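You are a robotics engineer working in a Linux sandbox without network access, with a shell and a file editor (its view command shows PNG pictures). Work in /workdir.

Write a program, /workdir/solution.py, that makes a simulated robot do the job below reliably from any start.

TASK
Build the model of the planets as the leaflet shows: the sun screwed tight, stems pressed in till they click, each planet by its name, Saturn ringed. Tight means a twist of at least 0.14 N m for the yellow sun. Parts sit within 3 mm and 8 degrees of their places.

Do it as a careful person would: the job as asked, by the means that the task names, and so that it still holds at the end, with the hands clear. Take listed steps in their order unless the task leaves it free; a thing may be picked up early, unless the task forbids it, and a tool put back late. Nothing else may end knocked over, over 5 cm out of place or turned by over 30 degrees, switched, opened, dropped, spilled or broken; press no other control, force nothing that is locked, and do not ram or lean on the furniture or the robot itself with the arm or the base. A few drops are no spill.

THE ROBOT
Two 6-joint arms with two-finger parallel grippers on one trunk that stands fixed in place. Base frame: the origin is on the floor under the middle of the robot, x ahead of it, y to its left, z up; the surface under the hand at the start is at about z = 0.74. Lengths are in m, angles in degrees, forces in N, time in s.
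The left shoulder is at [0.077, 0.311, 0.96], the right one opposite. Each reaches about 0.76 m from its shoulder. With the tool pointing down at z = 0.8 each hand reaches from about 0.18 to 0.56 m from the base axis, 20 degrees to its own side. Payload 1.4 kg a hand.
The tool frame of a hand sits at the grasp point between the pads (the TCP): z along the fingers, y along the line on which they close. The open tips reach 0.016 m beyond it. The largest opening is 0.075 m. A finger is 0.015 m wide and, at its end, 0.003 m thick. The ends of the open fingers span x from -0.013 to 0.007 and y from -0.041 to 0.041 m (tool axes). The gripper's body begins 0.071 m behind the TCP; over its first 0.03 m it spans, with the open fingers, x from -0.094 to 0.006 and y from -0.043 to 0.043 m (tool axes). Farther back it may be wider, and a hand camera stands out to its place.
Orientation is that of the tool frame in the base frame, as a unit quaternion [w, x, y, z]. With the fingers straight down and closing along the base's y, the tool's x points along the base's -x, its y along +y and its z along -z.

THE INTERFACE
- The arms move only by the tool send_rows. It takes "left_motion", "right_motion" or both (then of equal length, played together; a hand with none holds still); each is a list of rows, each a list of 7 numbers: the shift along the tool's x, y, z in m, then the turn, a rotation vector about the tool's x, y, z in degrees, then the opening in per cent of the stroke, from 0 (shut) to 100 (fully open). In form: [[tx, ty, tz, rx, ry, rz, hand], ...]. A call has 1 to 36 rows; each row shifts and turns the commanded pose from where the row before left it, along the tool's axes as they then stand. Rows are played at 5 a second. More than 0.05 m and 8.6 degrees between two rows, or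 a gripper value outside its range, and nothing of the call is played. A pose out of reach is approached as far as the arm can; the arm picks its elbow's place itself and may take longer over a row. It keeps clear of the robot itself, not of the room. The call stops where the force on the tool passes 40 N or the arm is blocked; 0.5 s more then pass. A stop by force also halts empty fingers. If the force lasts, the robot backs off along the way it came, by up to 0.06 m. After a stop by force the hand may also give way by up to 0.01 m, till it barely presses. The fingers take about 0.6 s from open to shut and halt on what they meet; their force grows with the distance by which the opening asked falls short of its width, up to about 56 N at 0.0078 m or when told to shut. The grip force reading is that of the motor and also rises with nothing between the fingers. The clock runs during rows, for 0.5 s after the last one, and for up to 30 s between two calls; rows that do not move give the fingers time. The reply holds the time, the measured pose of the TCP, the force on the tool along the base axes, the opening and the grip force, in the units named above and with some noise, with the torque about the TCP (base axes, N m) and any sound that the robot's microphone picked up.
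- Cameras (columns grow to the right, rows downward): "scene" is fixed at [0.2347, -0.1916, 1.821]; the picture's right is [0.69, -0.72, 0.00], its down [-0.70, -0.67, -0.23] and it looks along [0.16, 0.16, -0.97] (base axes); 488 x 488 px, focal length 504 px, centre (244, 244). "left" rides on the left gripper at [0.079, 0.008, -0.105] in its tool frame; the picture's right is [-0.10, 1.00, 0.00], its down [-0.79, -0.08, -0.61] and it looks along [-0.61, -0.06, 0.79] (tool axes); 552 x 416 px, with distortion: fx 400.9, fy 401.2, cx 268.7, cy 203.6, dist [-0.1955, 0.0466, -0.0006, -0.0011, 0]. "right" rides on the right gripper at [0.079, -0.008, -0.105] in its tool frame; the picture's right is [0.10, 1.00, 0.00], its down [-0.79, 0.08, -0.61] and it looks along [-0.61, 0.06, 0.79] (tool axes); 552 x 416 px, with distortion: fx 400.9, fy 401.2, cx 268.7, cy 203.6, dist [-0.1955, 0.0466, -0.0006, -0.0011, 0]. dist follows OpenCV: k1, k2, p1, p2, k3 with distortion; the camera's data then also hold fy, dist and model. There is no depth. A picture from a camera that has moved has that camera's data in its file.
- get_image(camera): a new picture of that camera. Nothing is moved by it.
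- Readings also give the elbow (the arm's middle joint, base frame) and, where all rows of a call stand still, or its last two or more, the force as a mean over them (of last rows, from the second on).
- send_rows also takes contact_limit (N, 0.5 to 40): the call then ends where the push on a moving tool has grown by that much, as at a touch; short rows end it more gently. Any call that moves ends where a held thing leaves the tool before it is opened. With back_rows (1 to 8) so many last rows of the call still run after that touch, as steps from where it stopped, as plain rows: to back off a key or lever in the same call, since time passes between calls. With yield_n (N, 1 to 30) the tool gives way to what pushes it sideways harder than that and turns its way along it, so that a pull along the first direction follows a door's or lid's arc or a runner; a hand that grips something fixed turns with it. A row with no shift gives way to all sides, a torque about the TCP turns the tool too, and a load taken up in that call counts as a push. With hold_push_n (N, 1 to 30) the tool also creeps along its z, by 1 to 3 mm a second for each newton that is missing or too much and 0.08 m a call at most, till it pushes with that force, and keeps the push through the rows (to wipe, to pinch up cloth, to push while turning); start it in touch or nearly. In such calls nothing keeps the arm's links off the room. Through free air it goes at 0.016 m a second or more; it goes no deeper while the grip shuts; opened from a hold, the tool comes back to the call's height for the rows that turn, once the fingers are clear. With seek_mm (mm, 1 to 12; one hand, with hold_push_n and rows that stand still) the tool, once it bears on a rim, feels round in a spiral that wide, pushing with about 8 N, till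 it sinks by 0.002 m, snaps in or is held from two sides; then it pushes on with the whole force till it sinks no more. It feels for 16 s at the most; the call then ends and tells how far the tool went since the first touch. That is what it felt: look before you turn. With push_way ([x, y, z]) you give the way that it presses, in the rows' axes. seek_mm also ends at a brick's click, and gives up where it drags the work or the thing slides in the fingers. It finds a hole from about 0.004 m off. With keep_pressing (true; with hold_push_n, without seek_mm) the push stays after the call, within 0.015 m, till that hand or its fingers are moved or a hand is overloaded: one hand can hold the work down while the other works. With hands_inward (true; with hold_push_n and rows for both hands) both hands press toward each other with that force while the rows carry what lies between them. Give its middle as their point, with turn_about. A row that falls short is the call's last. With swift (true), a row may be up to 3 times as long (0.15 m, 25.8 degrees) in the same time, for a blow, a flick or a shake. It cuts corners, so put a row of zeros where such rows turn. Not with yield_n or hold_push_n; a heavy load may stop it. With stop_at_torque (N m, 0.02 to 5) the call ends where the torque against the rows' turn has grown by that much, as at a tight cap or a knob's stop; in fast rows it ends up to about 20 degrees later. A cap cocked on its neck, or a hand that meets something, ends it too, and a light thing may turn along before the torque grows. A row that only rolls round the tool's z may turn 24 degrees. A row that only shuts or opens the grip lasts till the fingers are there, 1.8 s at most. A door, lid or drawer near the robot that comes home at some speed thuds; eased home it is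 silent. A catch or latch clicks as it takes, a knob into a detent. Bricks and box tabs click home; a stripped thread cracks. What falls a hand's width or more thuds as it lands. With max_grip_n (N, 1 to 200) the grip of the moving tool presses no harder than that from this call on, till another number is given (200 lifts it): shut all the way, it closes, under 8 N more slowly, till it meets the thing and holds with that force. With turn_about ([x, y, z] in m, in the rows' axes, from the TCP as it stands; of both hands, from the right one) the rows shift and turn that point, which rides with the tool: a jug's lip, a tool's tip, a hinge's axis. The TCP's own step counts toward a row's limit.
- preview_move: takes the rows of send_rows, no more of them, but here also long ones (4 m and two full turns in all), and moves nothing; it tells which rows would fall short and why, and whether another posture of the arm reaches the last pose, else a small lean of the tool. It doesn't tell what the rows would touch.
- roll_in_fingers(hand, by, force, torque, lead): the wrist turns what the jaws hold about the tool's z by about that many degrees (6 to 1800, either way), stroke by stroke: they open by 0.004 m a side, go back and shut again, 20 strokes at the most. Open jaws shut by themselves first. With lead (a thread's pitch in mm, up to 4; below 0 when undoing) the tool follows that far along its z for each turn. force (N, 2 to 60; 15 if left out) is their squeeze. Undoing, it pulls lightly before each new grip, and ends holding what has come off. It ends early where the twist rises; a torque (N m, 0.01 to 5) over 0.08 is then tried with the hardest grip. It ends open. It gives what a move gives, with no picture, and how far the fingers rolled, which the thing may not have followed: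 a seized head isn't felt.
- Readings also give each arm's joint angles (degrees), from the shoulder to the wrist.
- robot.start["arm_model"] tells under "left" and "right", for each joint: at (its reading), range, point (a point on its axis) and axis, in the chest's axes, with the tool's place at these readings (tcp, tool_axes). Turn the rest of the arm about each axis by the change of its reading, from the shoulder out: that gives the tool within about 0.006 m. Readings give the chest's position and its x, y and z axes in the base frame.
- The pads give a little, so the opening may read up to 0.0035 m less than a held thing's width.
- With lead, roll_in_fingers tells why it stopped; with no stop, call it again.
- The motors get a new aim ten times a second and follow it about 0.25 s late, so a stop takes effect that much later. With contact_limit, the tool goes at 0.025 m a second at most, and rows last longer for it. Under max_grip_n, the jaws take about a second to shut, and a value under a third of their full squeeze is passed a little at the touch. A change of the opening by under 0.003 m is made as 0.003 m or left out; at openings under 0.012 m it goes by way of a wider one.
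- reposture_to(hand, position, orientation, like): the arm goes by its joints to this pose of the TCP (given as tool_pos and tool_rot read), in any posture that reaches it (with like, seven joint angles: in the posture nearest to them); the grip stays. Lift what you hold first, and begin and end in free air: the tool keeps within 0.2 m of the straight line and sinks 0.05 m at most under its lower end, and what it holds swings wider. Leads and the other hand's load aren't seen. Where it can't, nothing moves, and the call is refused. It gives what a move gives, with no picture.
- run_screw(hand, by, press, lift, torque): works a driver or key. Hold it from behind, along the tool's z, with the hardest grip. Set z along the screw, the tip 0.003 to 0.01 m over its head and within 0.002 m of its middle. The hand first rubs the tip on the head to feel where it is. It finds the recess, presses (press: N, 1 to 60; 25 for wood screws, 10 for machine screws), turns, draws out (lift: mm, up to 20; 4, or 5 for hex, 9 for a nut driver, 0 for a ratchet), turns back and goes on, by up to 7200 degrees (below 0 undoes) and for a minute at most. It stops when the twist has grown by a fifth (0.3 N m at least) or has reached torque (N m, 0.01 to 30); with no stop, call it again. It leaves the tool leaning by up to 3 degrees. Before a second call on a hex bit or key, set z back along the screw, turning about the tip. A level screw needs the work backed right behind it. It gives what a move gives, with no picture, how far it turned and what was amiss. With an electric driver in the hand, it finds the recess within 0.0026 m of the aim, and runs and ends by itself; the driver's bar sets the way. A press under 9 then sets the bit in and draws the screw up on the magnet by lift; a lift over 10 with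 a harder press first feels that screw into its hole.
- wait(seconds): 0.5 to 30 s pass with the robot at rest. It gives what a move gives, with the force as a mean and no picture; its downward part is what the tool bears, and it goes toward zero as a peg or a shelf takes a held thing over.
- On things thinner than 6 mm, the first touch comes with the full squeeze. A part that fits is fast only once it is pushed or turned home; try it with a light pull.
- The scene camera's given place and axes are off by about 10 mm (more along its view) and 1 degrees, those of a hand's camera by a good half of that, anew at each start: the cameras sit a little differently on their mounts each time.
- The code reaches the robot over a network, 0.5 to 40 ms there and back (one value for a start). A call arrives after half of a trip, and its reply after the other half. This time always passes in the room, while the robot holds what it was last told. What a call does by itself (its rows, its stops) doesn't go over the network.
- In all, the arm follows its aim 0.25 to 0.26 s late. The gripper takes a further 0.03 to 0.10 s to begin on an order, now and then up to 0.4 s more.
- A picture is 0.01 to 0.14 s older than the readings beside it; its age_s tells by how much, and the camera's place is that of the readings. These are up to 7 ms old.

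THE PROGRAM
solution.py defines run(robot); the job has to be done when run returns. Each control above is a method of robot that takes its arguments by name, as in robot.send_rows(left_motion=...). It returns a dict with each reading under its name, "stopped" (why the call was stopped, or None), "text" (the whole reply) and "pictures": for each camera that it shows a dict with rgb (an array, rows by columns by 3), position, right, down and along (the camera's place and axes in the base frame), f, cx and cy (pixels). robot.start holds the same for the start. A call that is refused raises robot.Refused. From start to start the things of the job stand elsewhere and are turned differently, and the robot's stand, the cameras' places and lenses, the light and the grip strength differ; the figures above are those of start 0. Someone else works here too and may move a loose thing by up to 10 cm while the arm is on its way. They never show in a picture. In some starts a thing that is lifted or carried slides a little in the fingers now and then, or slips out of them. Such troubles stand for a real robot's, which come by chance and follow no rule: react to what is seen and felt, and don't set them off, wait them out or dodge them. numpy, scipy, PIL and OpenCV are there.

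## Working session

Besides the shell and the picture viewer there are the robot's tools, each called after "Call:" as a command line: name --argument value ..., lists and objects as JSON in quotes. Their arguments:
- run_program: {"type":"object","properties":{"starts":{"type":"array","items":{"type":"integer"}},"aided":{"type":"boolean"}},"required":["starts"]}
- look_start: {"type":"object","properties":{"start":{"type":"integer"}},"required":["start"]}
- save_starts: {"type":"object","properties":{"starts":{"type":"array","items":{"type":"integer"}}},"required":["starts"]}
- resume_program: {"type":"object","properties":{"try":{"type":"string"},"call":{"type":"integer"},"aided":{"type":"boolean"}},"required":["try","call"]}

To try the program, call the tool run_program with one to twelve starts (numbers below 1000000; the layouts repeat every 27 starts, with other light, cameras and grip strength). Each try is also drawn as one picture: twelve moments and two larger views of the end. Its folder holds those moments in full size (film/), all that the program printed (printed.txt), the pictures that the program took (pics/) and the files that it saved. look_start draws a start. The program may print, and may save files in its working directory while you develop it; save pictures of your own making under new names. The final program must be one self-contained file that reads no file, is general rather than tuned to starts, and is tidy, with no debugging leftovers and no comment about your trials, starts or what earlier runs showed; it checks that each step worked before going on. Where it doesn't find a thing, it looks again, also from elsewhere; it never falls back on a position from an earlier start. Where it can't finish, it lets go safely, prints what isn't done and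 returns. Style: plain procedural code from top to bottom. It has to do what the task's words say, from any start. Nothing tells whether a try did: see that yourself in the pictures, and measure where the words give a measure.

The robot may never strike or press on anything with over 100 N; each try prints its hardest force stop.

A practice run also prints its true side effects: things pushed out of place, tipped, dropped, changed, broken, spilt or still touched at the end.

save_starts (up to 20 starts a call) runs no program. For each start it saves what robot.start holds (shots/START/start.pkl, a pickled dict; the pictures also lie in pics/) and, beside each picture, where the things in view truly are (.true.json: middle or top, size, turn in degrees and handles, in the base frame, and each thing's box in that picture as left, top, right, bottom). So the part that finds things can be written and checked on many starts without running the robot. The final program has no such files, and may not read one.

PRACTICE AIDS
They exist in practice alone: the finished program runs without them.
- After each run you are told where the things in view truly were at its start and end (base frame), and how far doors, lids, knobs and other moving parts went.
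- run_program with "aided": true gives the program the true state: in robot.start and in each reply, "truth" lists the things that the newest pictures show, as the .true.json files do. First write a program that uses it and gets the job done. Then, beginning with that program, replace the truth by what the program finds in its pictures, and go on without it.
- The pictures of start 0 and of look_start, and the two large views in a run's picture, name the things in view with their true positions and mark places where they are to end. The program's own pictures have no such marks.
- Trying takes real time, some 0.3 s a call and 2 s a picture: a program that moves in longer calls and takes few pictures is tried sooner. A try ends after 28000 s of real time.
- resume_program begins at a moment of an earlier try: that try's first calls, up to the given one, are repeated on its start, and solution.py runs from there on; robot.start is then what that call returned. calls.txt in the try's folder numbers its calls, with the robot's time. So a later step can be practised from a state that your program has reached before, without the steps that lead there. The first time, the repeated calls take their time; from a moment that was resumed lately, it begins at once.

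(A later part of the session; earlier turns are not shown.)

```bash
cd /workdir/dev; cat m1_base.py m6_lying.py
```

```text
"""Build the model of the planets as its leaflet shows.

The hands first calibrate themselves on the printed board, and draw the board into
reach by its post. Then follow the leaflet's steps: the sun, the long stems, the short
stems, the planets of the long stems, Saturn's ring, the planets of the short stems.
Every part is measured in the hand cameras before it is taken, in the fingers, and in
its place. Lengths are in metres, poses are 4 x 4 matrices in the base frame.
"""
from contextlib import suppress
from itertools import chain, product
from types import SimpleNamespace

import cv2
import numpy as np
from scipy import ndimage

# ------------------------------------------------------------------ the robot

HANDS = ('left', 'right')
SIDE = {'left': 1, 'right': -1}
STROKE = 0.075
UPPER_ARM, FOREARM, WRIST, ELBOW_BEND = 0.264, 0.2522, 0.0738, 13.76
WRIST_IN_TOOL, LENS = np.array([-0.044, 0.0, -0.166]), np.array([0.079, 0.0, -0.105])
JOINT_LOW = np.array([-148.0, -88, 18, -88, 2, -118])
JOINT_HIGH = np.array([173.0, 118, 175, 88, 178, 118])
STRETCHED_ELBOW = 52
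STIFFNESS = np.array([80.0, 80, 80, 10, 10, 10])
UP = np.array([0.0, 0.0, 1.0])
TABLE = 0.740
TRAVEL_HEIGHT = 0.925

# Spread of an arm's errors: joint zeros, place and lean of its base, link lengths,
# turn and shift of its camera.
ERROR_SPREAD = np.repeat([0.04, 0.008, 0.01, 0.003, 0.008, 0.006], [6, 3, 3, 3, 3, 3])

# -------------------------------------------------------------------- the kit

BOARD_TOP = 0.762
BOARD_HALF = np.array([0.17, 0.08])
POST = np.array([-0.132, 0.0, 0.0])
POST_SHOULDER = 0.030
SUN_LOOSE, SUN_TIGHT = 0.0624, 0.0556
HOLES = {
    'Mercury': (-0.078, -0.040), 'Venus': (-0.055, 0.045),
    'Earth': (-0.026, -0.040), 'Mars': (0.0, 0.045),
    'Jupiter': (0.040, -0.040), 'Saturn': (0.070, 0.045),
    'Uranus': (0.115, -0.040), 'Neptune': (0.142, 0.045),
}
HOLE_RIM = 0.00575
ROWS = {'long': ('Venus', 'Mars', 'Saturn', 'Neptune'), 'short': ('Mercury', 'Earth', 'Jupiter', 'Uranus')}
STEM_BODY = {'long': 0.060, 'short': 0.030}

# Radius, height of the middle over what it rests on, and tint of each ball. A tint is
# log(red / green) and log(blue / green), less those of the table, and their tolerances.
BALLS = {
    'sun': (0.027, 0.025, (0.0, -1.1, 0.25, 0.7)),
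    'Mercury': (0.0095, 0.0075, (-0.17, 0.23, 0.11, 0.11)),
    'Venus': (0.0125, 0.0105, (-0.15, 0.05, 0.12, 0.15)),
    'Earth': (0.013, 0.011, (-0.85, 0.62, 0.4, 0.25)),
    'Mars': (0.0105, 0.0085, (0.7, -0.02, 0.35, 0.25)),
    'Jupiter': (0.022, 0.021, (0.18, -0.25, 0.2, 0.2)),
    'Saturn': (0.018, 0.017, (-0.03, -0.17, 0.11, 0.14)),
    'Uranus': (0.0155, 0.0145, (-0.9, 0.22, 0.45, 0.15)),
    'Neptune': (0.015, 0.014, (0.13, 1.07, 0.25, 0.45)),
}
TINTS = {'wood': (0, 0, 0.08, 0.1), 'tray': (-0.2, 0.29, 0.1, 0.13), 'ring': (-0.14, 0.1, 0.12, 0.16),
         'long': (0.03, -0.43, 0.18, 0.3), 'short': (-0.16, 0.22, 0.12, 0.16)}

# The tray of the stems, in its own frame.
TRAY_FLOOR, TRAY_RIM, CROSS_TOP, RACK_TOP = 0.745, 0.751, 0.753, 0.757
TRAY_HALF = np.array([0.135, 0.085])
RACKS = {'long': 0.03, 'short': -0.04}
RACK_HOLES = (-0.105, -0.06, -0.015, 0.03)
RING_SEAT, SUN_SEAT = np.array([0.092, 0.04]), np.array([0.095, -0.047])

S = SimpleNamespace()


class Failed(Exception):
    """A step could not be done."""


# ------------------------------------------------------------------- geometry

def rot(vector):
    return cv2.Rodrigues(np.asarray(vector, float))[0]


def rotvec(matrix):
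    axis = np.array([matrix[2, 1] - matrix[1, 2], matrix[0, 2] - matrix[2, 0],
                     matrix[1, 0] - matrix[0, 1]]) / 2
    return axis / max(norm(axis), 1e-12) * np.arctan2(norm(axis), (np.trace(matrix[:3, :3]) - 1) / 2)


def norm(vector):
    return np.linalg.norm(vector, axis=-1)


def unit(vector):
    return vector / np.maximum(norm(vector), 1e-12)[..., None]


def wrap(degrees):
    return (degrees + 180) % 360 - 180


def bearing(vector):
    return np.degrees(np.arctan2(vector[1], vector[0]))


def level(degrees):
    """The horizontal direction with this bearing."""
    angle = np.radians(degrees)
    return np.stack([np.cos(angle), np.sin(angle), 0 * angle], -1)


def pose(matrix, point):
    result = np.eye(4)
    result[:3, :3], result[:3, 3] = matrix, point
    return result


def inverse(frame):
    return pose(frame[:3, :3].T, -frame[:3, :3].T @ frame[:3, 3])


def place(frame, points):
    return np.asarray(points) @ frame[:3, :3].T + frame[:3, 3]


def shifted(frame, shift):
    return pose(frame[:3, :3], frame[:3, 3] + shift)


def turned(frame, vector, pivot):
    matrix = rot(vector)
    return pose(matrix, pivot - matrix @ pivot) @ frame


def flat_pose(x, y, yaw, height=BOARD_TOP):
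    """The frame of something that lies flat at this place."""
    return pose(rot(np.radians(yaw) * UP), [x, y, height])


def axis_pose(point, axis):
    """A frame at `point` with its z along `axis`."""
    normal = np.cross(UP, axis)
    return pose(rot(unit(normal + [1e-12, 0, 0]) * np.arctan2(norm(normal), axis[2])), point)


def lean_of(frame):
    return np.degrees(np.arccos(np.clip(frame[2, 2], -1, 1)))


def tool_pose(point, heading, tilt, held=(0, 0, 0)):
    """The tool with its point `held` at `point`, its camera looking along `heading`
    and its fingers leaning that way by `tilt`."""
    matrix = rot(np.radians(heading) * UP) @ rot([0, np.pi - np.radians(tilt), 0])
    return pose(matrix, point - matrix @ np.asarray(held))


def heading_of(tool):
    return wrap(bearing(tool[:3, 1]) - 90)


def tilt_of(tool):
    return np.degrees(np.arctan2(-tool[2, 0], -tool[2, 2]))


def solve(residuals, start, spread, scale=np.inf, steps=3):
    """Robust least squares for unknowns that lie within `spread` of zero.
    Returns them, their residuals and their covariance."""
    x = np.array(start, float)
    for _ in range(steps):
        now = residuals(x)
        slope = np.array([(residuals(x + 1e-6 * e) - now) * 1e6 for e in np.eye(len(x))]).T
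        weight = 1 / (1 + (now / scale) ** 2)
        normal = slope.T @ (slope * weight[:, None]) + np.diag(1 / spread ** 2)
        x -= np.linalg.solve(normal, slope.T @ (weight * now) + x / spread ** 2)
    return x, residuals(x), np.linalg.inv(normal)


# ----------------------------------------------------------------- kinematics

def shoulder(hand):
    return np.array([0.06, 0.3 * SIDE[hand], 0.96])


def radial(hand, point):
    return bearing(point - shoulder(hand))


def posture(hand, tool):
    """Joint angles, joint axes and points on these axes; the elbow is straight
    where the pose is out of reach."""
    base, x_axis, z_axis = shoulder(hand), tool[:3, 0], tool[:3, 2]
    wrist = place(tool, WRIST_IN_TOOL)
    yaw = radial(hand, wrist)
    out, across = level(yaw), level(yaw + 90)
    pitch = np.arctan2(z_axis @ out, z_axis[2]) % (2 * np.pi)
    neck = wrist - WRIST * (np.sin(pitch) * out + np.cos(pitch) * UP)
    top = base + 0.02 * out
    span = neck - top
    cosine = (span @ span - UPPER_ARM ** 2 - FOREARM ** 2) / (2 * UPPER_ARM * FOREARM)
    bend = np.arccos(np.clip(cosine, -1, 1))
    lift = np.arctan2(span @ out, span[2]) - np.arctan2(
        FOREARM * np.sin(bend), UPPER_ARM + FOREARM * np.cos(bend))
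    elbow = top + UPPER_ARM * (np.sin(lift) * out + np.cos(lift) * UP)
    pivot = np.cos(pitch) * out - np.sin(pitch) * UP
    swing = np.arcsin(np.clip(z_axis @ across, -1, 1))
    roll = np.arctan2(-pivot @ tool[:3, 1], pivot @ x_axis)
    angles = np.degrees([0, lift, bend, pitch - lift - bend, SIDE[hand] * swing, -SIDE[hand] * roll])
    angles += [-SIDE[hand] * yaw, 0, ELBOW_BEND - 100 * max(cosine - 1, 0), -ELBOW_BEND, 90, 0]
    return angles, (UP, across, across, across, pivot, z_axis), (base, top, elbow, neck, wrist, wrist)


def true_pose(hand, read, errors=None):
    """Where the tool truly is when the motors read this pose."""
    errors = S.errors[hand] if errors is None else errors
    _, axes, points = posture(hand, read)
    links = np.array([unit(points[2] - points[1]), unit(points[3] - points[2]), axes[1]])
    tool = shifted(read, errors[12:15] @ links)
    for joint in range(5, -1, -1):
        tool = turned(tool, errors[joint] * axes[joint], points[joint])
    return shifted(turned(tool, errors[9:12], points[0]), errors[6:9])


def read_pose(hand, tool):
    """What the motors must read for the tool to be truly at this pose."""
    read = tool
    for _ in range(4):
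        read = read @ inverse(true_pose(hand, read)) @ tool
    return read


def joint_room(hand, read):
    """Degrees that are left to the nearest joint limit."""
    angles = posture(hand, read)[0]
    return min((angles - JOINT_LOW).min(), (JOINT_HIGH - angles).min())


def stretch(hand, read):
    """Degrees by which the elbow is straighter than is good: the arm's errors then grow beyond those calibrated."""
    return max(STRETCHED_ELBOW - posture(hand, read)[0][2], 0)


def reachable(hand, tool, room=2.0):
    return joint_room(hand, tool) > -25 and joint_room(hand, read_pose(hand, tool)) > room


def bent(hand, read, angles):
    """This pose after the joints have turned on by these angles."""
    _, axes, points = posture(hand, read)
    for joint in range(5, -1, -1):
        read = turned(read, angles[joint] * axes[joint], points[joint])
    return read


def pushing(hand, read, force, point):
    """The command under which the soft joints, held at this pose, exert this force at this point."""
    _, axes, points = posture(hand, read)
    return bent(hand, read, (np.cross(point - np.array(points), force) * axes).sum(1) / STIFFNESS)


def camera_mount(hand, errors):
    return S.mount[hand] @ pose(rot(errors[15:18]), errors[18:21])


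# --------------------------------------------------------------------- motion

def reading(hand):
    w, *axis = S.reply[hand + '_tool_rot']
    vector = unit(np.array(axis)) * 2 * np.arctan2(norm(np.array(axis)), w)
    return pose(rot(vector), S.reply[hand + '_tool_pos'])


def tool_now(hand):
    return true_pose(hand, reading(hand))


def gap_now(hand):
    return S.reply[hand + '_finger_gap']


def send(hand, rows, **options):
    """Play rows of shifts and turns at the present opening; True if all were played."""
    opening = 100 * S.opening[hand] / STROKE
    rows = [[float(value) for value in row] + [opening] for row in rows]
    for first in range(0, len(rows), 36):
        S.reply = S.robot.send_rows(**{hand + '_motion': rows[first:first + 36]}, **options)
        S.heard += S.reply['text'].lower()
        if S.reply['stopped']:
            S.command[hand] = reading(hand)
            return False
    return True


def follow(hand, reads, step=0.03, rest=0):
    """Lead the command through these poses of the motors, in steps of at most `step`."""
    rows, last = [], S.command[hand]
    for goal in reads:
        shift, turn = goal[:3, 3] - last[:3, 3], rotvec(last[:3, :3].T @ goal[:3, :3])
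        count = 1 + int(max(norm(shift) / step, np.degrees(norm(turn)) / 7))
        for index in range(count):
            axes = last[:3, :3] @ rot(turn * index / count)
            rows.append(np.r_[axes.T @ shift, np.degrees(turn)] / count)
        last = goal
    S.command[hand] = last
    return send(hand, rows + [np.zeros(6)] * rest)


def follow_on(hand, reads, rest=0):
    """Follow these poses from the first on, with the lead that the command has over it."""
    turn, shift = S.command[hand][:3, :3] @ reads[0][:3, :3].T, (S.command[hand] - reads[0])[:3, 3]
    return follow(hand, [pose(turn @ read[:3, :3], read[:3, 3] + shift) for read in reads[1:]], rest=rest)


def nudge(hand, shift, step=0.01):
    return follow(hand, [shifted(S.command[hand], np.asarray(shift))], step)


def move(hand, tool, step):
    """Go straight from where the tool is to this pose."""
    goal, now = read_pose(hand, tool), reading(hand)
    if norm(now[:3, 3] - S.command[hand][:3, 3]) > 0.004:
        S.command[hand] = now
    return follow(hand, [goal], step)


def settle(hand, tool, within):
    """Correct for sag and friction till the tool is at this pose, or as low as it can get.
    The longer that takes, the less exact it need be. Far out, the arm is softer."""
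    goal, softness = read_pose(hand, tool), max(norm((tool[:3, 3] - shoulder(hand))[:2]) / 0.46, 1) ** 2
    for slack in 1 + 0.06 * np.arange(9) ** 2:
        now, command = reading(hand), S.command[hand]
        shift, turn = goal[:3, 3] - now[:3, 3], rotvec(goal[:3, :3] @ now[:3, :3].T)
        if norm(shift) < slack * within and np.degrees(norm(turn)) < slack or norm((command - now)[:2, 3]) > 0.012:
            return
        shift[2] = max(shift[2], -0.005)
        if shift[2] < 0 and command[2, 3] < now[2, 3] - softness * (0.005 if shift[2] > -0.004 else 0.012):
            goal[2, 3], shift[2] = now[2, 3], now[2, 3] - command[2, 3]
        if not follow(hand, [shifted(turned(command, turn, command[:3, 3]), shift)], 0.01):
            return


def swing_path(hand, start, goal):
    """Poses between two, on an arc round the shoulder, so that they stay in reach."""
    def polar(tool):
        yaw = radial(hand, tool[:3, 3])
        return np.array([yaw, norm((tool[:3, 3] - shoulder(hand))[:2]), tool[2, 3],
                         wrap(heading_of(tool) - yaw), tilt_of(tool)])
    first, last = polar(start), polar(goal)
    count = 1 + int(np.max(np.abs(last - first) / [3.2, 0.028, 0.028, 4.5, 5]))
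    path = []
    for yaw, radius, height, roll, tilt in np.linspace(first, last, count + 1)[1:-1]:
        point = shoulder(hand) + radius * level(yaw)
        path.append(tool_pose(np.r_[point[:2], height], yaw + roll, tilt))
    return path + [goal]


def raised(hand, tool, height):
    """This pose at the given height or over it, drawn in as far as the reach asks."""
    tool = shifted(tool, max(height - tool[2, 3], 0) * UP)
    inward = -level(radial(hand, tool[:3, 3]))
    for back in np.arange(0, 0.15, 0.005):
        if reachable(hand, shifted(tool, (back - 0.005) * inward), 4):
            return shifted(tool, back * inward)
    return tool


def travel(hand, tool, height=TRAVEL_HEIGHT):
    """Go up, over everything, and down to this pose."""
    for _ in range(3):
        if norm(reading(hand)[:3, 3] - S.command[hand][:3, 3]) > 0.004:
            S.command[hand] = reading(hand)
        start = raised(hand, tool_now(hand), height)
        path = [start] + [raised(hand, stop, 0) for stop in swing_path(hand, start, raised(hand, tool, height))]
        if not follow(hand, [read_pose(hand, stop) for stop in path + [tool]], 0.04, rest=1):
            break
        if norm(tool_now(hand)[:3, 3] - tool[:3, 3]) < 0.025:
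            return settle(hand, tool, 0.005)
    raise Failed(f'the {hand} arm did not get through: {S.reply["stopped"] or "out of reach"}')


def grip(hand, opening, force=200):
    S.opening[hand] = float(np.clip(opening, 0, STROKE))
    send(hand, [np.zeros(6)] * 2, max_grip_n=force)


def park(hand):
    rest = np.array([0.27, 0.46 * SIDE[hand], 0.95])
    if norm(tool_now(hand)[:3, 3] - rest) > 0.03:
        travel(hand, tool_pose(rest, 15 * SIDE[hand], 5))


def use(hand):
    """Make room for this hand."""
    park('right' if hand == 'left' else 'left')
    S.hand = hand



# --------------------------------------------------------------- a lying stem

SLANTS = (-36, -32)
SLANT_GRIP = 0.021


def tip_hold(tilt):
    """The point of the tool that holds the axis of a lying stem, with the fingertips just off the floor."""
    return np.array([PAD_MIDDLE + 0.00012 * tilt, 0, 0.0108 + 0.00007 * abs(tilt)])


def slant_pick(hand, point, heading, maps):
    """The pose that takes a lying stem at this point of its axis, leaning toward its foot; or None."""
    tools = [tool_pose(point, heading, tilt, tip_hold(tilt)) for tilt in SLANTS]
    return next((tool for tool in tools if best_pose(hand, [tool], (0.012, 0.026), maps, point)[0] < np.inf), None)


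def clear_spots(hand, near, maps):
    """Other places on the bare table; first those where a stem that lies across the arm's way
    can be taken from both ends with room to spare."""
    free = ndimage.distance_transform_edt(maps[0] < TABLE + 0.002) * CELL
    spots = [shoulder(hand) * [1, 1, 0] + reach * level(angle) + (TABLE + 0.006) * UP
             for reach in np.arange(0.22, 0.43, 0.02) for angle in range(-70, 71, 5)]
    spots = [spot for spot in spots if free[cells_of(spot)] > 0.04 and norm((spot - near)[:2]) > 0.03]
    spots.sort(key=lambda spot: 0.1 * norm(spot - near) - min(free[cells_of(spot)], 0.08))
    for spare, spot in product((0.02, 0.008, 0), spots):
        if all(slant_pick(hand, spot + spare * level(heading + aside), heading, maps) is not None
               for heading, aside in product(radial(hand, spot) + np.array([-90, 90]), (-35, 35))):
            yield spot
    yield from spots


def put_down(hand, rolls):
    """Lay the held stem gently on a clear place of the table, leaning as it was taken."""
    part, now, maps = carry(hand), tool_now(hand), room_maps()
    middle = middle_of(part)
    leaning = turned(now, np.radians(tilt_of(now) - tilt_of(part.taken_with)) * now[:3, 1], middle)
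    lowest = place(leaning, np.vstack([place(inverse(now) @ part.frame, part.shape.skin), FINGER]))[:, 2].min()
    for spot, roll in ((spot, roll) for spot in clear_spots(hand, middle, maps) for roll in rolls):
        tool = turned(leaning, np.radians(radial(hand, spot) + roll - heading_of(leaning)) * UP, middle)
        tool = shifted(tool, np.r_[(spot - middle)[:2], TABLE + 0.0005 - lowest])
        if reachable(hand, tool, 4) and clearances(tool, gaps_for(part), maps)[0] > -0.002:
            return release_at(hand, tool, [0])
    raise Failed('there is no clear place on the table')


def lying_grips(hand, stem):
    """The poses and widths with which to take a stem where it lies, the best first: across its body,
    across a pin, with the fingertips over a rim, or end to end. Beside a rim the hand keeps
    to one side, and at worst the slanted back of a finger may brush it."""
    middle, maps, plans = middle_of(stem), room_maps(stem), []
    half, length = STEM_BODY[stem.kind] / 2, stem.shape.top - stem.shape.bottom
    ways = [(300 * abs(shift), 0, 0.012, shift, 0) for shift in (0, -0.006, 0.006, -0.012, 0.012)]
    ways += [(10, 0, 0.0055, half + 0.011, 0), (16, 0, 0.0055, -half - 0.016, 0)]
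    ways += [(14, 0, 0.012, 0, 0.006)] * int(floor_at(middle) == TRAY_FLOOR)
    ways += [(30, 90, length, shift, 0) for shift in (0, 0.003) if length < STROKE - 0.01]
    for penalty, turn, width, shift, lift in ways:
        options = []
        for extra, aside, brush in ((0, 0, 0), (4, 0.003, 0), (4, -0.003, 0), (12, 0.003, 0.008), (12, -0.003, 0.008)):
            tools = [tool_pose(middle + shift * level(heading) + aside * level(heading + 90) + lift * UP,
                               heading, tilt, tip_hold(tilt))
                     for heading in bearing(stem.frame[:3, 2]) + turn + np.array([0, 180])
                     for tilt in range(-10, 31, 10) if abs(tilt * shift) < 0.13]
            cost, tool = best_pose(hand, tools, [width + 0.01 - brush, width - brush], maps, middle, liked_tilt=0)
            options.append((cost + penalty + extra, tool, width))
        plans.append(min(options, key=lambda option: option[0]))
    return [plan[1:] for plan in sorted(plans, key=lambda plan: plan[0]) if plan[0] < np.inf]


def lay_out(hand, stem):
    """Move a lying stem to a clear place, across the arm's way."""
    grips = lying_grips(hand, stem)
    if not grips:
        raise Failed('the loose stem cannot be taken where it lies')
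    tool, width = grips[S.setbacks % min(len(grips), 3)]
    take(hand, stem, tool, (width, width + 0.01), 20)
    across = np.copysign(90, wrap(heading_of(tool) - radial(hand, tool[:3, 3])))
    put_down(hand, [0] if width > 0.012 else [across, -across])
    forget(stem)
    return search(stem.kind)


def likelihood(views, stem):
    """Fit a lying stem to these views, and tell how well they show it, above all its pins."""
    for view in views:
        track(view, stem)
    fits = [refit(view, stem, spread_of(0.02, 0.001)) for view in views]
    return sum(fit.quality * fit.pin_quality for fit in fits if fit)


def examine(hand, stem):
    """Measure a lying stem from its sides. True if its pins, of which the foot is the longer, can be told apart."""
    middle, axis = middle_of(stem), stem.frame[:3, 2]
    guesses = [new_part(stem.kind, axis_pose(middle - STEM_BODY[stem.kind] / 2 * way, way), 0.05, 0.003)
               for way in (axis, -axis)]
    S.opening[hand] = STROKE
    views = list(close_views(hand, middle, bearing(axis) + np.array([60, 90, 120, -120, -90, -60])))
    forget(stem)
    corner = new_part('rack hole', rack_hole(stem.kind, 0), 0.01, 0.003)
    for view in views:
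        see_racks(view, corner)
    worths = [likelihood(views, guess) for guess in guesses]
    if max(worths) == 0:
        raise Failed('the loose stem is not where it was')
    vars(stem).update(vars(guesses[np.argmax(worths)]))
    if abs(lean_of(stem.frame) - 90) < 5:
        stem.frame = shifted(stem.frame, (floor_at(middle_of(stem)) + 0.006 - middle_of(stem)[2]) * UP)
    S.parts.append(stem)
    return min(worths) < 0.75 * max(worths)


def take_slanted(hand, stem, tool):
    """Take a stem from the table with the fingertips on it, which tells how the stem lies in the fingers."""
    take(hand, stem, shifted(tool, -0.0005 * UP), gaps_for(stem), 200)
    held, up = inverse(stem.carrier) @ stem.frame, stem.carrier[2, :3]
    lift = (FINGER @ up).min() + stem.shape.radius + 0.0005 - held[:3, 3] @ up
    stem.frame = stem.carrier @ axis_pose(held[:3, 3] + lift * up, unit(np.cross(up, [0, -1, 0])))
    stem.doubt = spread_of(0.01, (0.0015, 0.0015, 0.0005))


def take_lying(hand, stem):
    """Take a lying stem with the fingers leaning far toward its foot."""
    for _ in range(3):
        if examine(hand, stem) and floor_at(middle_of(stem)) == TABLE and lean_of(stem.frame) < 93:
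            point = place(stem.frame, SLANT_GRIP * UP)
            tool = slant_pick(hand, point, bearing(stem.frame[:3, 2]), room_maps(stem))
            if tool is not None:
                return take_slanted(hand, stem, tool)
        stem = lay_out(hand, stem)
    raise Failed('the loose stem could not be taken')


def empty_rack_hole(hand, kind, tilt, height):
    """The empty hole of this kind's rack that has the most room for a hand that leans so at this height."""
    maps, plans = room_maps(), []
    for index in range(len(RACK_HOLES) if S.tray is not None else 0):
        point = rack_hole(kind, index)[:3, 3]
        if vacant(point):
            tools = all_round(hand, point + height * UP, tilt, tip_hold(SLANTS[0]))
            plans.append((best_pose(hand, tools, (0.012, 0.026), maps, point)[0] + 3 * index, index))
    cost, index = min(plans, default=(np.inf, None))
    if cost == np.inf:
        raise Failed('there is no free hole in the racks')
    return new_part('rack hole', rack_hole(kind, index), 0.01, 0.003)


def straighten(hand):
    """Turn the held stem upright about its foot: one that is let go aslant in a hole jumps out."""
    for _ in range(4):
        frame, command = carry(hand).frame, S.command[hand]
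        if lean_of(frame) > 1:
            pivot = (command + frame - tool_now(hand))[:3, 3]
            follow(hand, [turned(command, np.cross(frame[:3, 2], UP), pivot)], 0.005, rest=1)


def put_in_rack(hand, hole):
    bring(hand, hole, 0)
    hole.doubt, hole.seen_from = spread_of(0.01, (0.005, 0.005, 0.003)), None
    insert(hand, hole, 0, 0.006)
    seat_part(hand, hole, 0, 0.009, [(5, 0), (5, 1.5), (7, 2), (9, 2)])
    straighten(hand)
    stem = let_go(hand)
    rise(hand, 0.035)
    stem.frame, stem.doubt, stem.state = axis_pose(hole.frame[:3, 3], UP), spread_of(0.03, 0.002), 'racked'


def stand_up(stem):
    """Stand a lying stem in its rack, from where it can be taken like the others."""
    hand = 'left'
    use(hand)
    hole = empty_rack_hole(hand, stem.kind, STEEPEST, SLANT_GRIP)
    views = close_views(hand, hole.frame[:3, 3], radial(hand, hole.frame[:3, 3]) + np.array([0, -45, 45]))
    if not any(hole_is_empty(view, hole) for view in views):
        raise Failed('the rack is not where it was')
    take_lying(hand, stem)
    put_in_rack(hand, hole)
```

```bash
cd /workdir/dev; cat m5_grip.py
```

```text
# ------------------------------------------------------------ choosing a pose

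PAD_MIDDLE = -0.003
STEEPEST = 54
HULL = np.vstack([BODY, CAMERA])


def room_maps(*without):
    """The relief, widened by three margins."""
    heights = relief(without)
    return [cv2.dilate(heights, disc(margin)) for margin in (0.002, 0.008, 0.016)]


def height_over(heights, points):
    return (points[:, 2] - heights[cells_of(points)]).min()


def clearances(tool, gaps, maps):
    """How far the hand could sink from this pose, with narrow margins and with wide ones."""
    tips, hull = place(tool, np.vstack([finger for gap in gaps for finger in fingers(gap)])), place(tool, HULL)
    return [min(height_over(maps[wide], tips), height_over(maps[wide + 1], hull) - 0.003) for wide in (0, 1)]


def guarded(hand, tool, force, point):
    """Whether the robot, which keeps its commands clear of its trunk, would cut this push short."""
    hull = place(pushing(hand, read_pose(hand, tool), -force * UP, point), HULL)
    return np.any((hull[:, 0] < 0.16) & (hull[:, 2] < SLAB_TOP))


def near_trunk(tool):
    """Whether the gripper's body comes so near the trunk that the robot would hold it back."""
    body = place(tool, BODY)
    return np.any((body[:, 0] < 0.155) & (body[:, 2] < 0.91))


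def best_pose(hand, tools, gaps, maps, target, liked_tilt=14, force=0):
    """The cost and the pose of the best of these tool poses that is in reach, touches nothing
    and can press on the target with this force."""
    options = []
    for tool in tools:
        if joint_room(hand, tool) < -8 or near_trunk(tool):
            continue
        narrow, wide = clearances(tool, gaps, maps)
        if narrow > 0:
            read = tool @ inverse(true_pose(hand, tool)) @ tool
            lifted, sightline = shifted(read, 0.03 * UP), np.linspace(place(tool, LENS), target, 40)[:-6]
            room = min(joint_room(hand, read), joint_room(hand, lifted))
            roll = wrap(heading_of(tool) - radial(hand, tool[:3, 3]))
            options.append((0.15 * abs(roll) + 0.4 * abs(tilt_of(tool) - liked_tilt)
                            + 0.5 * max(25 - room, 0) + 0.06 * stretch(hand, lifted) ** 2
                            + 12 * (wide < 0) + 12 * (height_over(maps[1], sightline) < 0)
                            + 40 * (force and target[0] < 0.36 and guarded(hand, tool, force, target)), tool))
    for cost, tool in sorted(options, key=lambda option: option[0]):
        if reachable(hand, tool, 4) and reachable(hand, shifted(tool, 0.03 * UP), 2):
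            return cost, tool
    return np.inf, None


def close_views(hand, point, headings):
    """Views of a point along each of these headings that is in reach, from as near as there is room."""
    maps = room_maps()
    for heading in headings:
        for distance in (0.16, 0.2, 0.25):
            tools = [viewpoint(point, heading, tilt, distance) for tilt in range(0, 41, 10)]
            tools = [tool for tool in tools if clearances(tool, [STROKE], maps)[1] > 0.008]
            tool = best_pose(hand, tools, [STROKE], maps, point, liked_tilt=0)[1]
            if tool is not None:
                travel(hand, tool)
                yield look(hand)
                break


def all_round(hand, point, tilt, held):
    return [tool_pose(point, radial(hand, point) + roll, tilt, held) for roll in range(-110, 111, 10)]


def grip_of(part, tilt):
    """The height on the part at which the fingers take it, and that point in the tool frame."""
    if part.kind in STEM_BODY:
        return STEM_BODY[part.kind] - 0.009, np.array([PAD_MIDDLE, 0, 0.009])
    sink = np.clip(-part.shape.bottom - 0.0015, 0.0015, 0.013)
    if part.kind == 'ring' and floor_at(middle_of(part)) == CROSS_TOP:
        sink = 0.009
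    beyond_middle = (sink - 0.008 * np.sin(np.radians(abs(tilt)))) / np.cos(np.radians(tilt))
    return 0.0, np.array([PAD_MIDDLE, 0, 0.016 - np.clip(beyond_middle, min(sink, 0.003), 0.010)])


def gaps_for(part):
    """The fingers' gap when they hold this part, and when they pass it."""
    return 2 * part.shape.radius, min(2 * part.shape.radius + 0.014, STROKE)


def seating_force(part):
    return 26 if part.kind in STEM_BODY else 10


def plan_transfer(part, seat, target):
    """The hand and the pose with which to take a standing part so that it can be set on `seat`.
    If the part leans, the fingers are to straighten it; at worst their tips may come down on a rim."""
    if part.state == 'loose':
        too_low = -height_over(ground(), place(part.frame, part.shape.skin))
        part.frame = shifted(part.frame, np.clip(too_low, 0, 0.005) * UP)
    hands = sorted(HANDS, key=lambda hand: norm((part.frame[:3, 3] - shoulder(hand))[:2]))
    for give, hand in product((0, 0.005), hands):
        take_maps, set_maps = [heights - give for heights in room_maps(part)], room_maps(part, target)
        plans = []
        for tilt in range(0, 46, 5):
            height, held = grip_of(part, tilt)
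            here, there = place(part.frame, height * UP), seat + height * UP
            tools = [tool for tool in all_round(hand, here, tilt, held)
                     if abs(part.frame[:3, 2] @ level(heading_of(tool))) < 0.12]
            cost, tool = best_pose(hand, tools, gaps_for(part), take_maps, here)
            if tool is not None:
                cost += best_pose(hand, all_round(hand, there, tilt, held), gaps_for(part), set_maps, seat,
                                  force=seating_force(part))[0]
                plans.append((cost, tool))
        cost, tool = min(plans, key=lambda plan: plan[0], default=(np.inf, None))
        if cost < np.inf:
            return hand, tool
    raise Failed(f'no hand can bring the {part.kind} part to its place')


# --------------------------------------------------------- taking and holding

def carry(hand):
    """Move the held part's pose along with the tool."""
    part, tool = S.held[hand], tool_now(hand)
    way = tool @ inverse(part.carrier)
    turn = np.kron(np.eye(2), way[:3, :3])
    part.frame, part.doubt, part.carrier = way @ part.frame, turn @ part.doubt @ turn.T, tool
    return part


def play_in_fingers(hand, turn, shift):
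    """The covariance of a slip: turns about the tool's axes through the pads, and shifts along them."""
    tool = tool_now(hand)
    axes = np.kron(np.eye(2), tool[:3, :3])
    axes[3:, :3] = np.cross(tool[:3, :3].T, S.held[hand].frame[:3, 3] - place(tool, [PAD_MIDDLE, 0, 0.009])).T
    return axes @ spread_of(turn, shift) @ axes.T


def slanted(part):
    """Whether this held stem was taken lying, with the fingers leaning toward its foot; it can't turn in them then."""
    return tilt_of(part.taken_with) < -20


def check_hold(hand):
    part = carry(hand)
    if gap_now(hand) < 2 * part.shape.radius - 0.009:
        raise Failed(f'the {part.kind} part slipped out of the fingers')
    return part


def watch(hand):
    """A new view, from which the held part's pose is brought up to date; it may have slid down in the fingers."""
    view, part = look(hand), check_hold(hand)
    fit = refit(view, part, part.doubt + play_in_fingers(hand, 0.001, 0.0001))
    best = 0 if fit is None else fit.quality + 0.12
    slip = play_in_fingers(hand, (0.01, 0.005 if slanted(part) else 0.1, 0.01), (0.001, 0.0003, 0.001))
    slip += spread_of(0, (0, 0, 0.004))
    for drop in (0, 0.006, 0.012, 0.018):
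        if best < 1 - 4 * drop:
            slid = refit(view, changed(part, frame=shifted(part.frame, -drop * UP)), part.doubt + slip)
            if slid is not None and slid.quality - 4 * drop > best:
                fit, best = slid, slid.quality - 4 * drop
    if fit is not None:
        part.frame, part.doubt = fit.frame, fit.doubt
    return view


def relax(hand):
    """Take back the push that the command has built up."""
    follow(hand, [reading(hand)], 0.01, rest=1)


def locate(view, part):
    """Bring the pose of a part or a hole up to date from this view, by way of what it stands on."""
    if part.kind == 'rack hole':
        return see_racks(view, part)
    seen = part.state == 'placed' and see_board(view)
    if seen:
        pin(part, part.spot)
    return track(view, part) or seen


def come_to(hand, part, tool, opening, height):
    """Bring the open fingers down from this height to `tool`, which is kept in its place on the part
    as views on the way show it. Returns the pose that they came to."""
    planned, offset, seen = middle_of(part), tool[:3, 3] - middle_of(part), gleams(part)
    S.opening[hand] = opening
    travel(hand, raised(hand, tool, tool[2, 3] + height))
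    leeway = 0.014 + 0.0008 * stretch(hand, reading(hand))
    while height:
        before = middle_of(part)
        seen += locate(look(hand), part)
        if not (seen or height > 0.03 and part.in_sight < 0.4) or norm(middle_of(part) - planned) > leeway:
            raise Failed(f'the {part.kind} part is not where it was')
        unsteady = norm((middle_of(part) - before)[:2]) > 0.003
        height = 0.4 * height * (height > (0.01 if unsteady else 0.03))
        tool = pose(tool[:3, :3], middle_of(part) + offset)
        if not move(hand, shifted(tool, height * UP), 0.008):
            raise Failed(f'the hand was stopped on its way to the {part.kind} part')
        settle(hand, shifted(tool, height * UP), 0.002 if height else 0.0015)
    return tool


def take(hand, part, tool, gaps, force):
    """Come down on the part and shut the fingers on it. As their motion shakes the arm,
    it is put right once more when they are nearly there."""
    tool = come_to(hand, part, shifted(tool, -0.0015 * UP), gaps[1], 0.05)
    grip(hand, gaps[0] + 0.005)
    settle(hand, tool, 0.0008)
    if tool_now(hand)[2, 3] > tool[2, 3] + 0.006:
        raise Failed(f'the fingers did not get down to the {part.kind} part')
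    grip(hand, 0, force)
    send(hand, [np.zeros(6)] * 2)
    if abs(gap_now(hand) + 0.001 - gaps[0]) > 0.004:
        raise Failed(f'the {part.kind} part was missed')
    part.state, part.carrier, S.held[hand] = 'held', tool_now(hand), part
    part.taken_at, part.taken_with = part.frame[:3, 3], tool
    across, axis = part.carrier[:3, 1], part.frame[:3, 2]
    if part.kind in STEM_BODY and gaps[0] < 0.013:
        part.frame = turned(part.frame, (across @ axis) * np.cross(across, axis), middle_of(part))
    part.frame = shifted(part.frame, across * (across @ (part.carrier[:3, 3] - middle_of(part))))
    part.doubt = part.doubt + play_in_fingers(hand, 0.01, (0.0003, 0.0005, 0.0003))
    rise(hand, 0.04)


def let_go(hand):
    """Open the fingers just clear of the part."""
    part = carry(hand)
    part.state, part.seen_from, S.held[hand] = 'loose', None, None
    part.doubt = part.doubt + spread_of(0.02, 0.001)
    grip(hand, gap_now(hand) + 0.015)
    return part


def rise(hand, height):
    """Go straight up, as far as the reach allows."""
    tool = tool_now(hand)
    while height > 0.01 and not reachable(hand, shifted(tool, height * UP), 0.5):
        height -= 0.005
    return move(hand, shifted(tool, height * UP), 0.008)


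def release_at(hand, tool, heights):
    """Lower the hand to this pose by way of these heights over it, and leave its part there."""
    travel(hand, shifted(tool, (heights[0] + 0.015) * UP))
    for height in heights:
        move(hand, shifted(tool, height * UP), 0.004)
        settle(hand, shifted(tool, height * UP), 0.0008 if height else 0.0015)
    let_go(hand)
    rise(hand, 0.03)


# -------------------------------------------------------------------- fitting

# Places round a seat at which a part is tried: millimetres, and degrees from the camera's line of sight.
TRIES = [(0, 0), (0, 0), (0, 0), (1.5, 0), (1.5, 180), (1.5, 90), (1.5, 270), (3, 0), (3, 180),
         (2.7, 45), (2.7, 135), (2.7, 225), (2.7, 315), (4.5, 0), (4.5, 180)]


def tool_over(hand, point, heading=None):
    """The tool pose that holds its part at this point, as upright as the camera's room allows."""
    part, tool = carry(hand), tool_now(hand)
    tool = axis_pose(point, UP) @ inverse(axis_pose(part.frame[:3, 3], part.frame[:3, 2])) @ tool
    tool = turned(tool, np.radians(max(tilt_of(tool) - STEEPEST, 0)) * tool[:3, 1], point)
    if heading is not None:
        tool = turned(tool, np.radians(heading - heading_of(tool)) * UP, point)
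    return tool


def bring(hand, target, seat_height):
    """Carry the held part high over its seat on `target`, see that this is still there, and come nearer."""
    S.felt = np.zeros(3)
    for _ in range(3):
        part, seat = check_hold(hand), target.frame[:3, 3] + seat_height * UP
        tools = [tool_over(hand, seat, radial(hand, seat) + roll) for roll in range(-110, 111, 10)]
        tool = best_pose(hand, tools, gaps_for(part), room_maps(target), seat + part.shape.bottom * UP,
                         force=seating_force(part))[1]
        if tool is None:
            break
        height = max(TRAVEL_HEIGHT, relief().max() + tool[2, 3] - seat[2] - part.shape.bottom + 0.03)
        if target.state == 'placed':
            lookout = viewpoint(target.frame[:3, 3], heading_of(tool), 0, 0.3)
            travel(hand, raised(hand, lookout, height), height)
            if not see_board(watch(hand)):
                find_board(hand)
            pin(target, target.spot)
        if norm(target.frame[:3, 3] + seat_height * UP - seat) < 0.008:
            return travel(hand, shifted(tool, 0.045 * UP), height)
    raise Failed(f'the {S.held[hand].kind} part cannot be brought to its place')


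def foot_of(part):
    return place(part.frame, part.shape.bottom * UP)


def miss_of(hand, target, height):
    """The way from the held part's foot, as seen and felt, to the point at this height over the target."""
    return target.frame[:3, 3] + height * UP - foot_of(carry(hand)) - S.felt


def at_ease(hand):
    """The command under which the tool stays where it is and presses on nothing."""
    return shifted(S.ease, reading(hand)[:3, 3])


def sight(hand, target):
    """Measure the held part and its target in a new view; False if it doesn't show the target."""
    return locate(watch(hand), target)


def hover(hand, target, rim):
    """Bring the held part down, upright, till its foot is close over the rim of its seat."""
    seen = 0
    for height in (0.025, 0.011):
        seen += sight(hand, target)
        if not seen and height < 0.02:
            raise Failed(f'the place for the {S.held[hand].kind} part is not in sight')
        tool = tool_over(hand, target.frame[:3, 3] + (rim + height - S.held[hand].shape.bottom) * UP)
        follow(hand, [read_pose(hand, tool) @ inverse(reading(hand)) @ S.command[hand]], 0.005, rest=1)


def steer(hand, target, rim, offset=0):
    """Lower the foot to the rim in short steps, each of which centres it better, and note
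    by how much the command leads the tool in free air."""
    leads, close = [], 0
    for step in range(24):
        if step % 3 == 0:
            sight(hand, target)
        miss = miss_of(hand, target, rim) + offset
        close += miss[2] > -0.0025
        if not close or not leads:
            leads.append(S.command[hand][:3, 3] - reading(hand)[:3, 3])
        if miss[2] > -0.0003 or close > 5:
            break
        wide = norm(miss[:2]) > 0.0007 - 0.3 * miss[2]
        nudge(hand, np.r_[np.clip(0.6 * miss[:2], -0.003, 0.003), 0 if wide else -0.002])
    S.ease = pose(S.command[hand][:3, :3], np.mean(leads, 0))


def push(hand, base, force, sway=0.0):
    """From the command `base`, press the held part down with this force, and with
    a sideways force `sway` that goes once round."""
    foot = base[:3, 3] + foot_of(carry(hand)) - tool_now(hand)[:3, 3]
    steps = np.arange(15 if sway else 1)
    sideways = np.interp(steps, [0, 2, 12, 14], [0, sway, sway, 0])[:, None] * level(36 * steps)
    return follow(hand, [pushing(hand, base, side - force * UP, foot) for side in sideways],
                  0.014 if sway else 0.006, rest=1)


def poke(hand, target, rim, depth, gentle):
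    """Press the foot on the rim, and sway it ever harder till it gives way; then follow it down.
    A long stem would turn in the fingers, and the tray would slide, under the hardest sway."""
    base, start = at_ease(hand), miss_of(hand, target, rim)
    gentle |= S.held[hand].kind == 'long' or target.kind == 'rack hole'
    for sway in (0, 1, 1.8) if gentle else (0, 1.2, 2.1, 3):
        push(hand, base, 5 if sway else 4, sway)
        miss = miss_of(hand, target, rim)
        if miss[2] > min(depth, 0.004) or norm((miss - start)[:2]) > 0.004:
            break
    for force, sway in ((4, 0), (6, 0), (6, 1)):
        if 0.003 < miss_of(hand, target, rim)[2] < depth + 0.001:
            push(hand, at_ease(hand), force, sway)


def has_sunk(hand, target, rim, depth, offset):
    """Whether a new view shows the foot this deep in its seat. It may have drawn the light tray along."""
    if target.kind == 'rack hole':
        way = miss_of(hand, target, rim) * [1, 1, 0]
        target.doubt[3:, 3:] += np.outer(way, way)
    sight(hand, target)
    miss = miss_of(hand, target, rim)
    return miss[2] > depth and norm((miss + offset / 2)[:2]) < max(0.6 * depth, 0.002) + norm(offset) / 2


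def gauge(hand, target, rim):
    """Where the foot rests on the rim, its seeming height tells how far off it was seen along the line of sight.
    True if that changes the aim."""
    miss, before = miss_of(hand, target, rim), S.felt
    ray = foot_of(S.held[hand]) - place(tool_now(hand), LENS)
    if norm(miss[:2]) < 0.007 and abs(miss[2]) < 0.004 and target.kind != 'rack hole':
        slope = np.r_[ray[:2] / min(ray[2], -0.7 * norm(ray[:2])), 1]
        S.felt = np.clip(before[2] + miss[2] - 0.0005, -0.0025, 0.0035) * slope
    return norm((S.felt - before)[:2]) > 0.0008


def draw_back(hand, base):
    follow(hand, [at_ease(hand), shifted(base, 0.011 * UP)], 0.005, rest=1)


def feel_rim(hand, target, rim):
    """Gauge the rim by a touch beside the seat."""
    hover(hand, target, rim)
    steer(hand, target, rim, 0.004 * level(heading_of(tool_now(hand)) + 90))
    base = at_ease(hand)
    push(hand, base, 5, 0.8)
    sight(hand, target)
    gauge(hand, target, rim)
    draw_back(hand, base)


def insert(hand, target, rim, depth):
    """Bring the held part's foot to this depth under the rim of its seat, trying round the seat if need be.
    Sight alone can't tell whether it is in a shallow seat, so the rim of that is felt first."""
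    S.heard, shallow, new_aim = '', depth < 0.004, False
    for count, (distance, angle) in enumerate(TRIES):
        if S.held[hand].kind in STEM_BODY and lean_of(carry(hand).frame) > 9:
            bring(hand, target, 0)
        if shallow and count % 3 == 0:
            feel_rim(hand, target, rim)
        hover(hand, target, rim)
        offset = 0.001 * distance * (not new_aim) * level(heading_of(tool_now(hand)) + angle)
        steer(hand, target, rim, offset)
        base, new_aim = at_ease(hand), False
        if norm((miss_of(hand, target, rim) + offset)[:2]) < 0.002:
            poke(hand, target, rim, depth, count < 2)
            if has_sunk(hand, target, rim, depth, offset):
                return
            new_aim = not shallow and gauge(hand, target, rim)
        draw_back(hand, base)
    raise Failed(f'the {S.held[hand].kind} part did not go into its place')


def ease_off(hand):
    follow(hand, [at_ease(hand)], 0.006, rest=1)


def seat_part(hand, target, rim, depth, pushes):
    """Press the held part on into its seat, with one of these pushes after the other, till it is this deep."""
    for force, sway in pushes:
        push(hand, at_ease(hand), force, sway)
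        sight(hand, target)
        if miss_of(hand, target, rim)[2] > depth:
            break
    deep = miss_of(hand, target, rim)[2] > depth - 0.001
    ease_off(hand)
    if not deep:
        raise Failed(f'the {S.held[hand].kind} part did not go all the way into its place')


def press_home(hand):
    """Press the held part down, harder and harder, till it clicks; False if it doesn't."""
    for force in (4, 5):
        push(hand, at_ease(hand), force)
    base, foot = at_ease(hand), foot_of(carry(hand))
    for force in range(8, 33, 3):
        if clicked() or not push(hand, base, force) or norm((foot_of(carry(hand)) - foot)[:2]) > 0.006:
            break
    follow(hand, [base], 0.006, rest=1)
    return clicked()


def clicked():
    return 'snap' in S.heard or 'click' in S.heard
```

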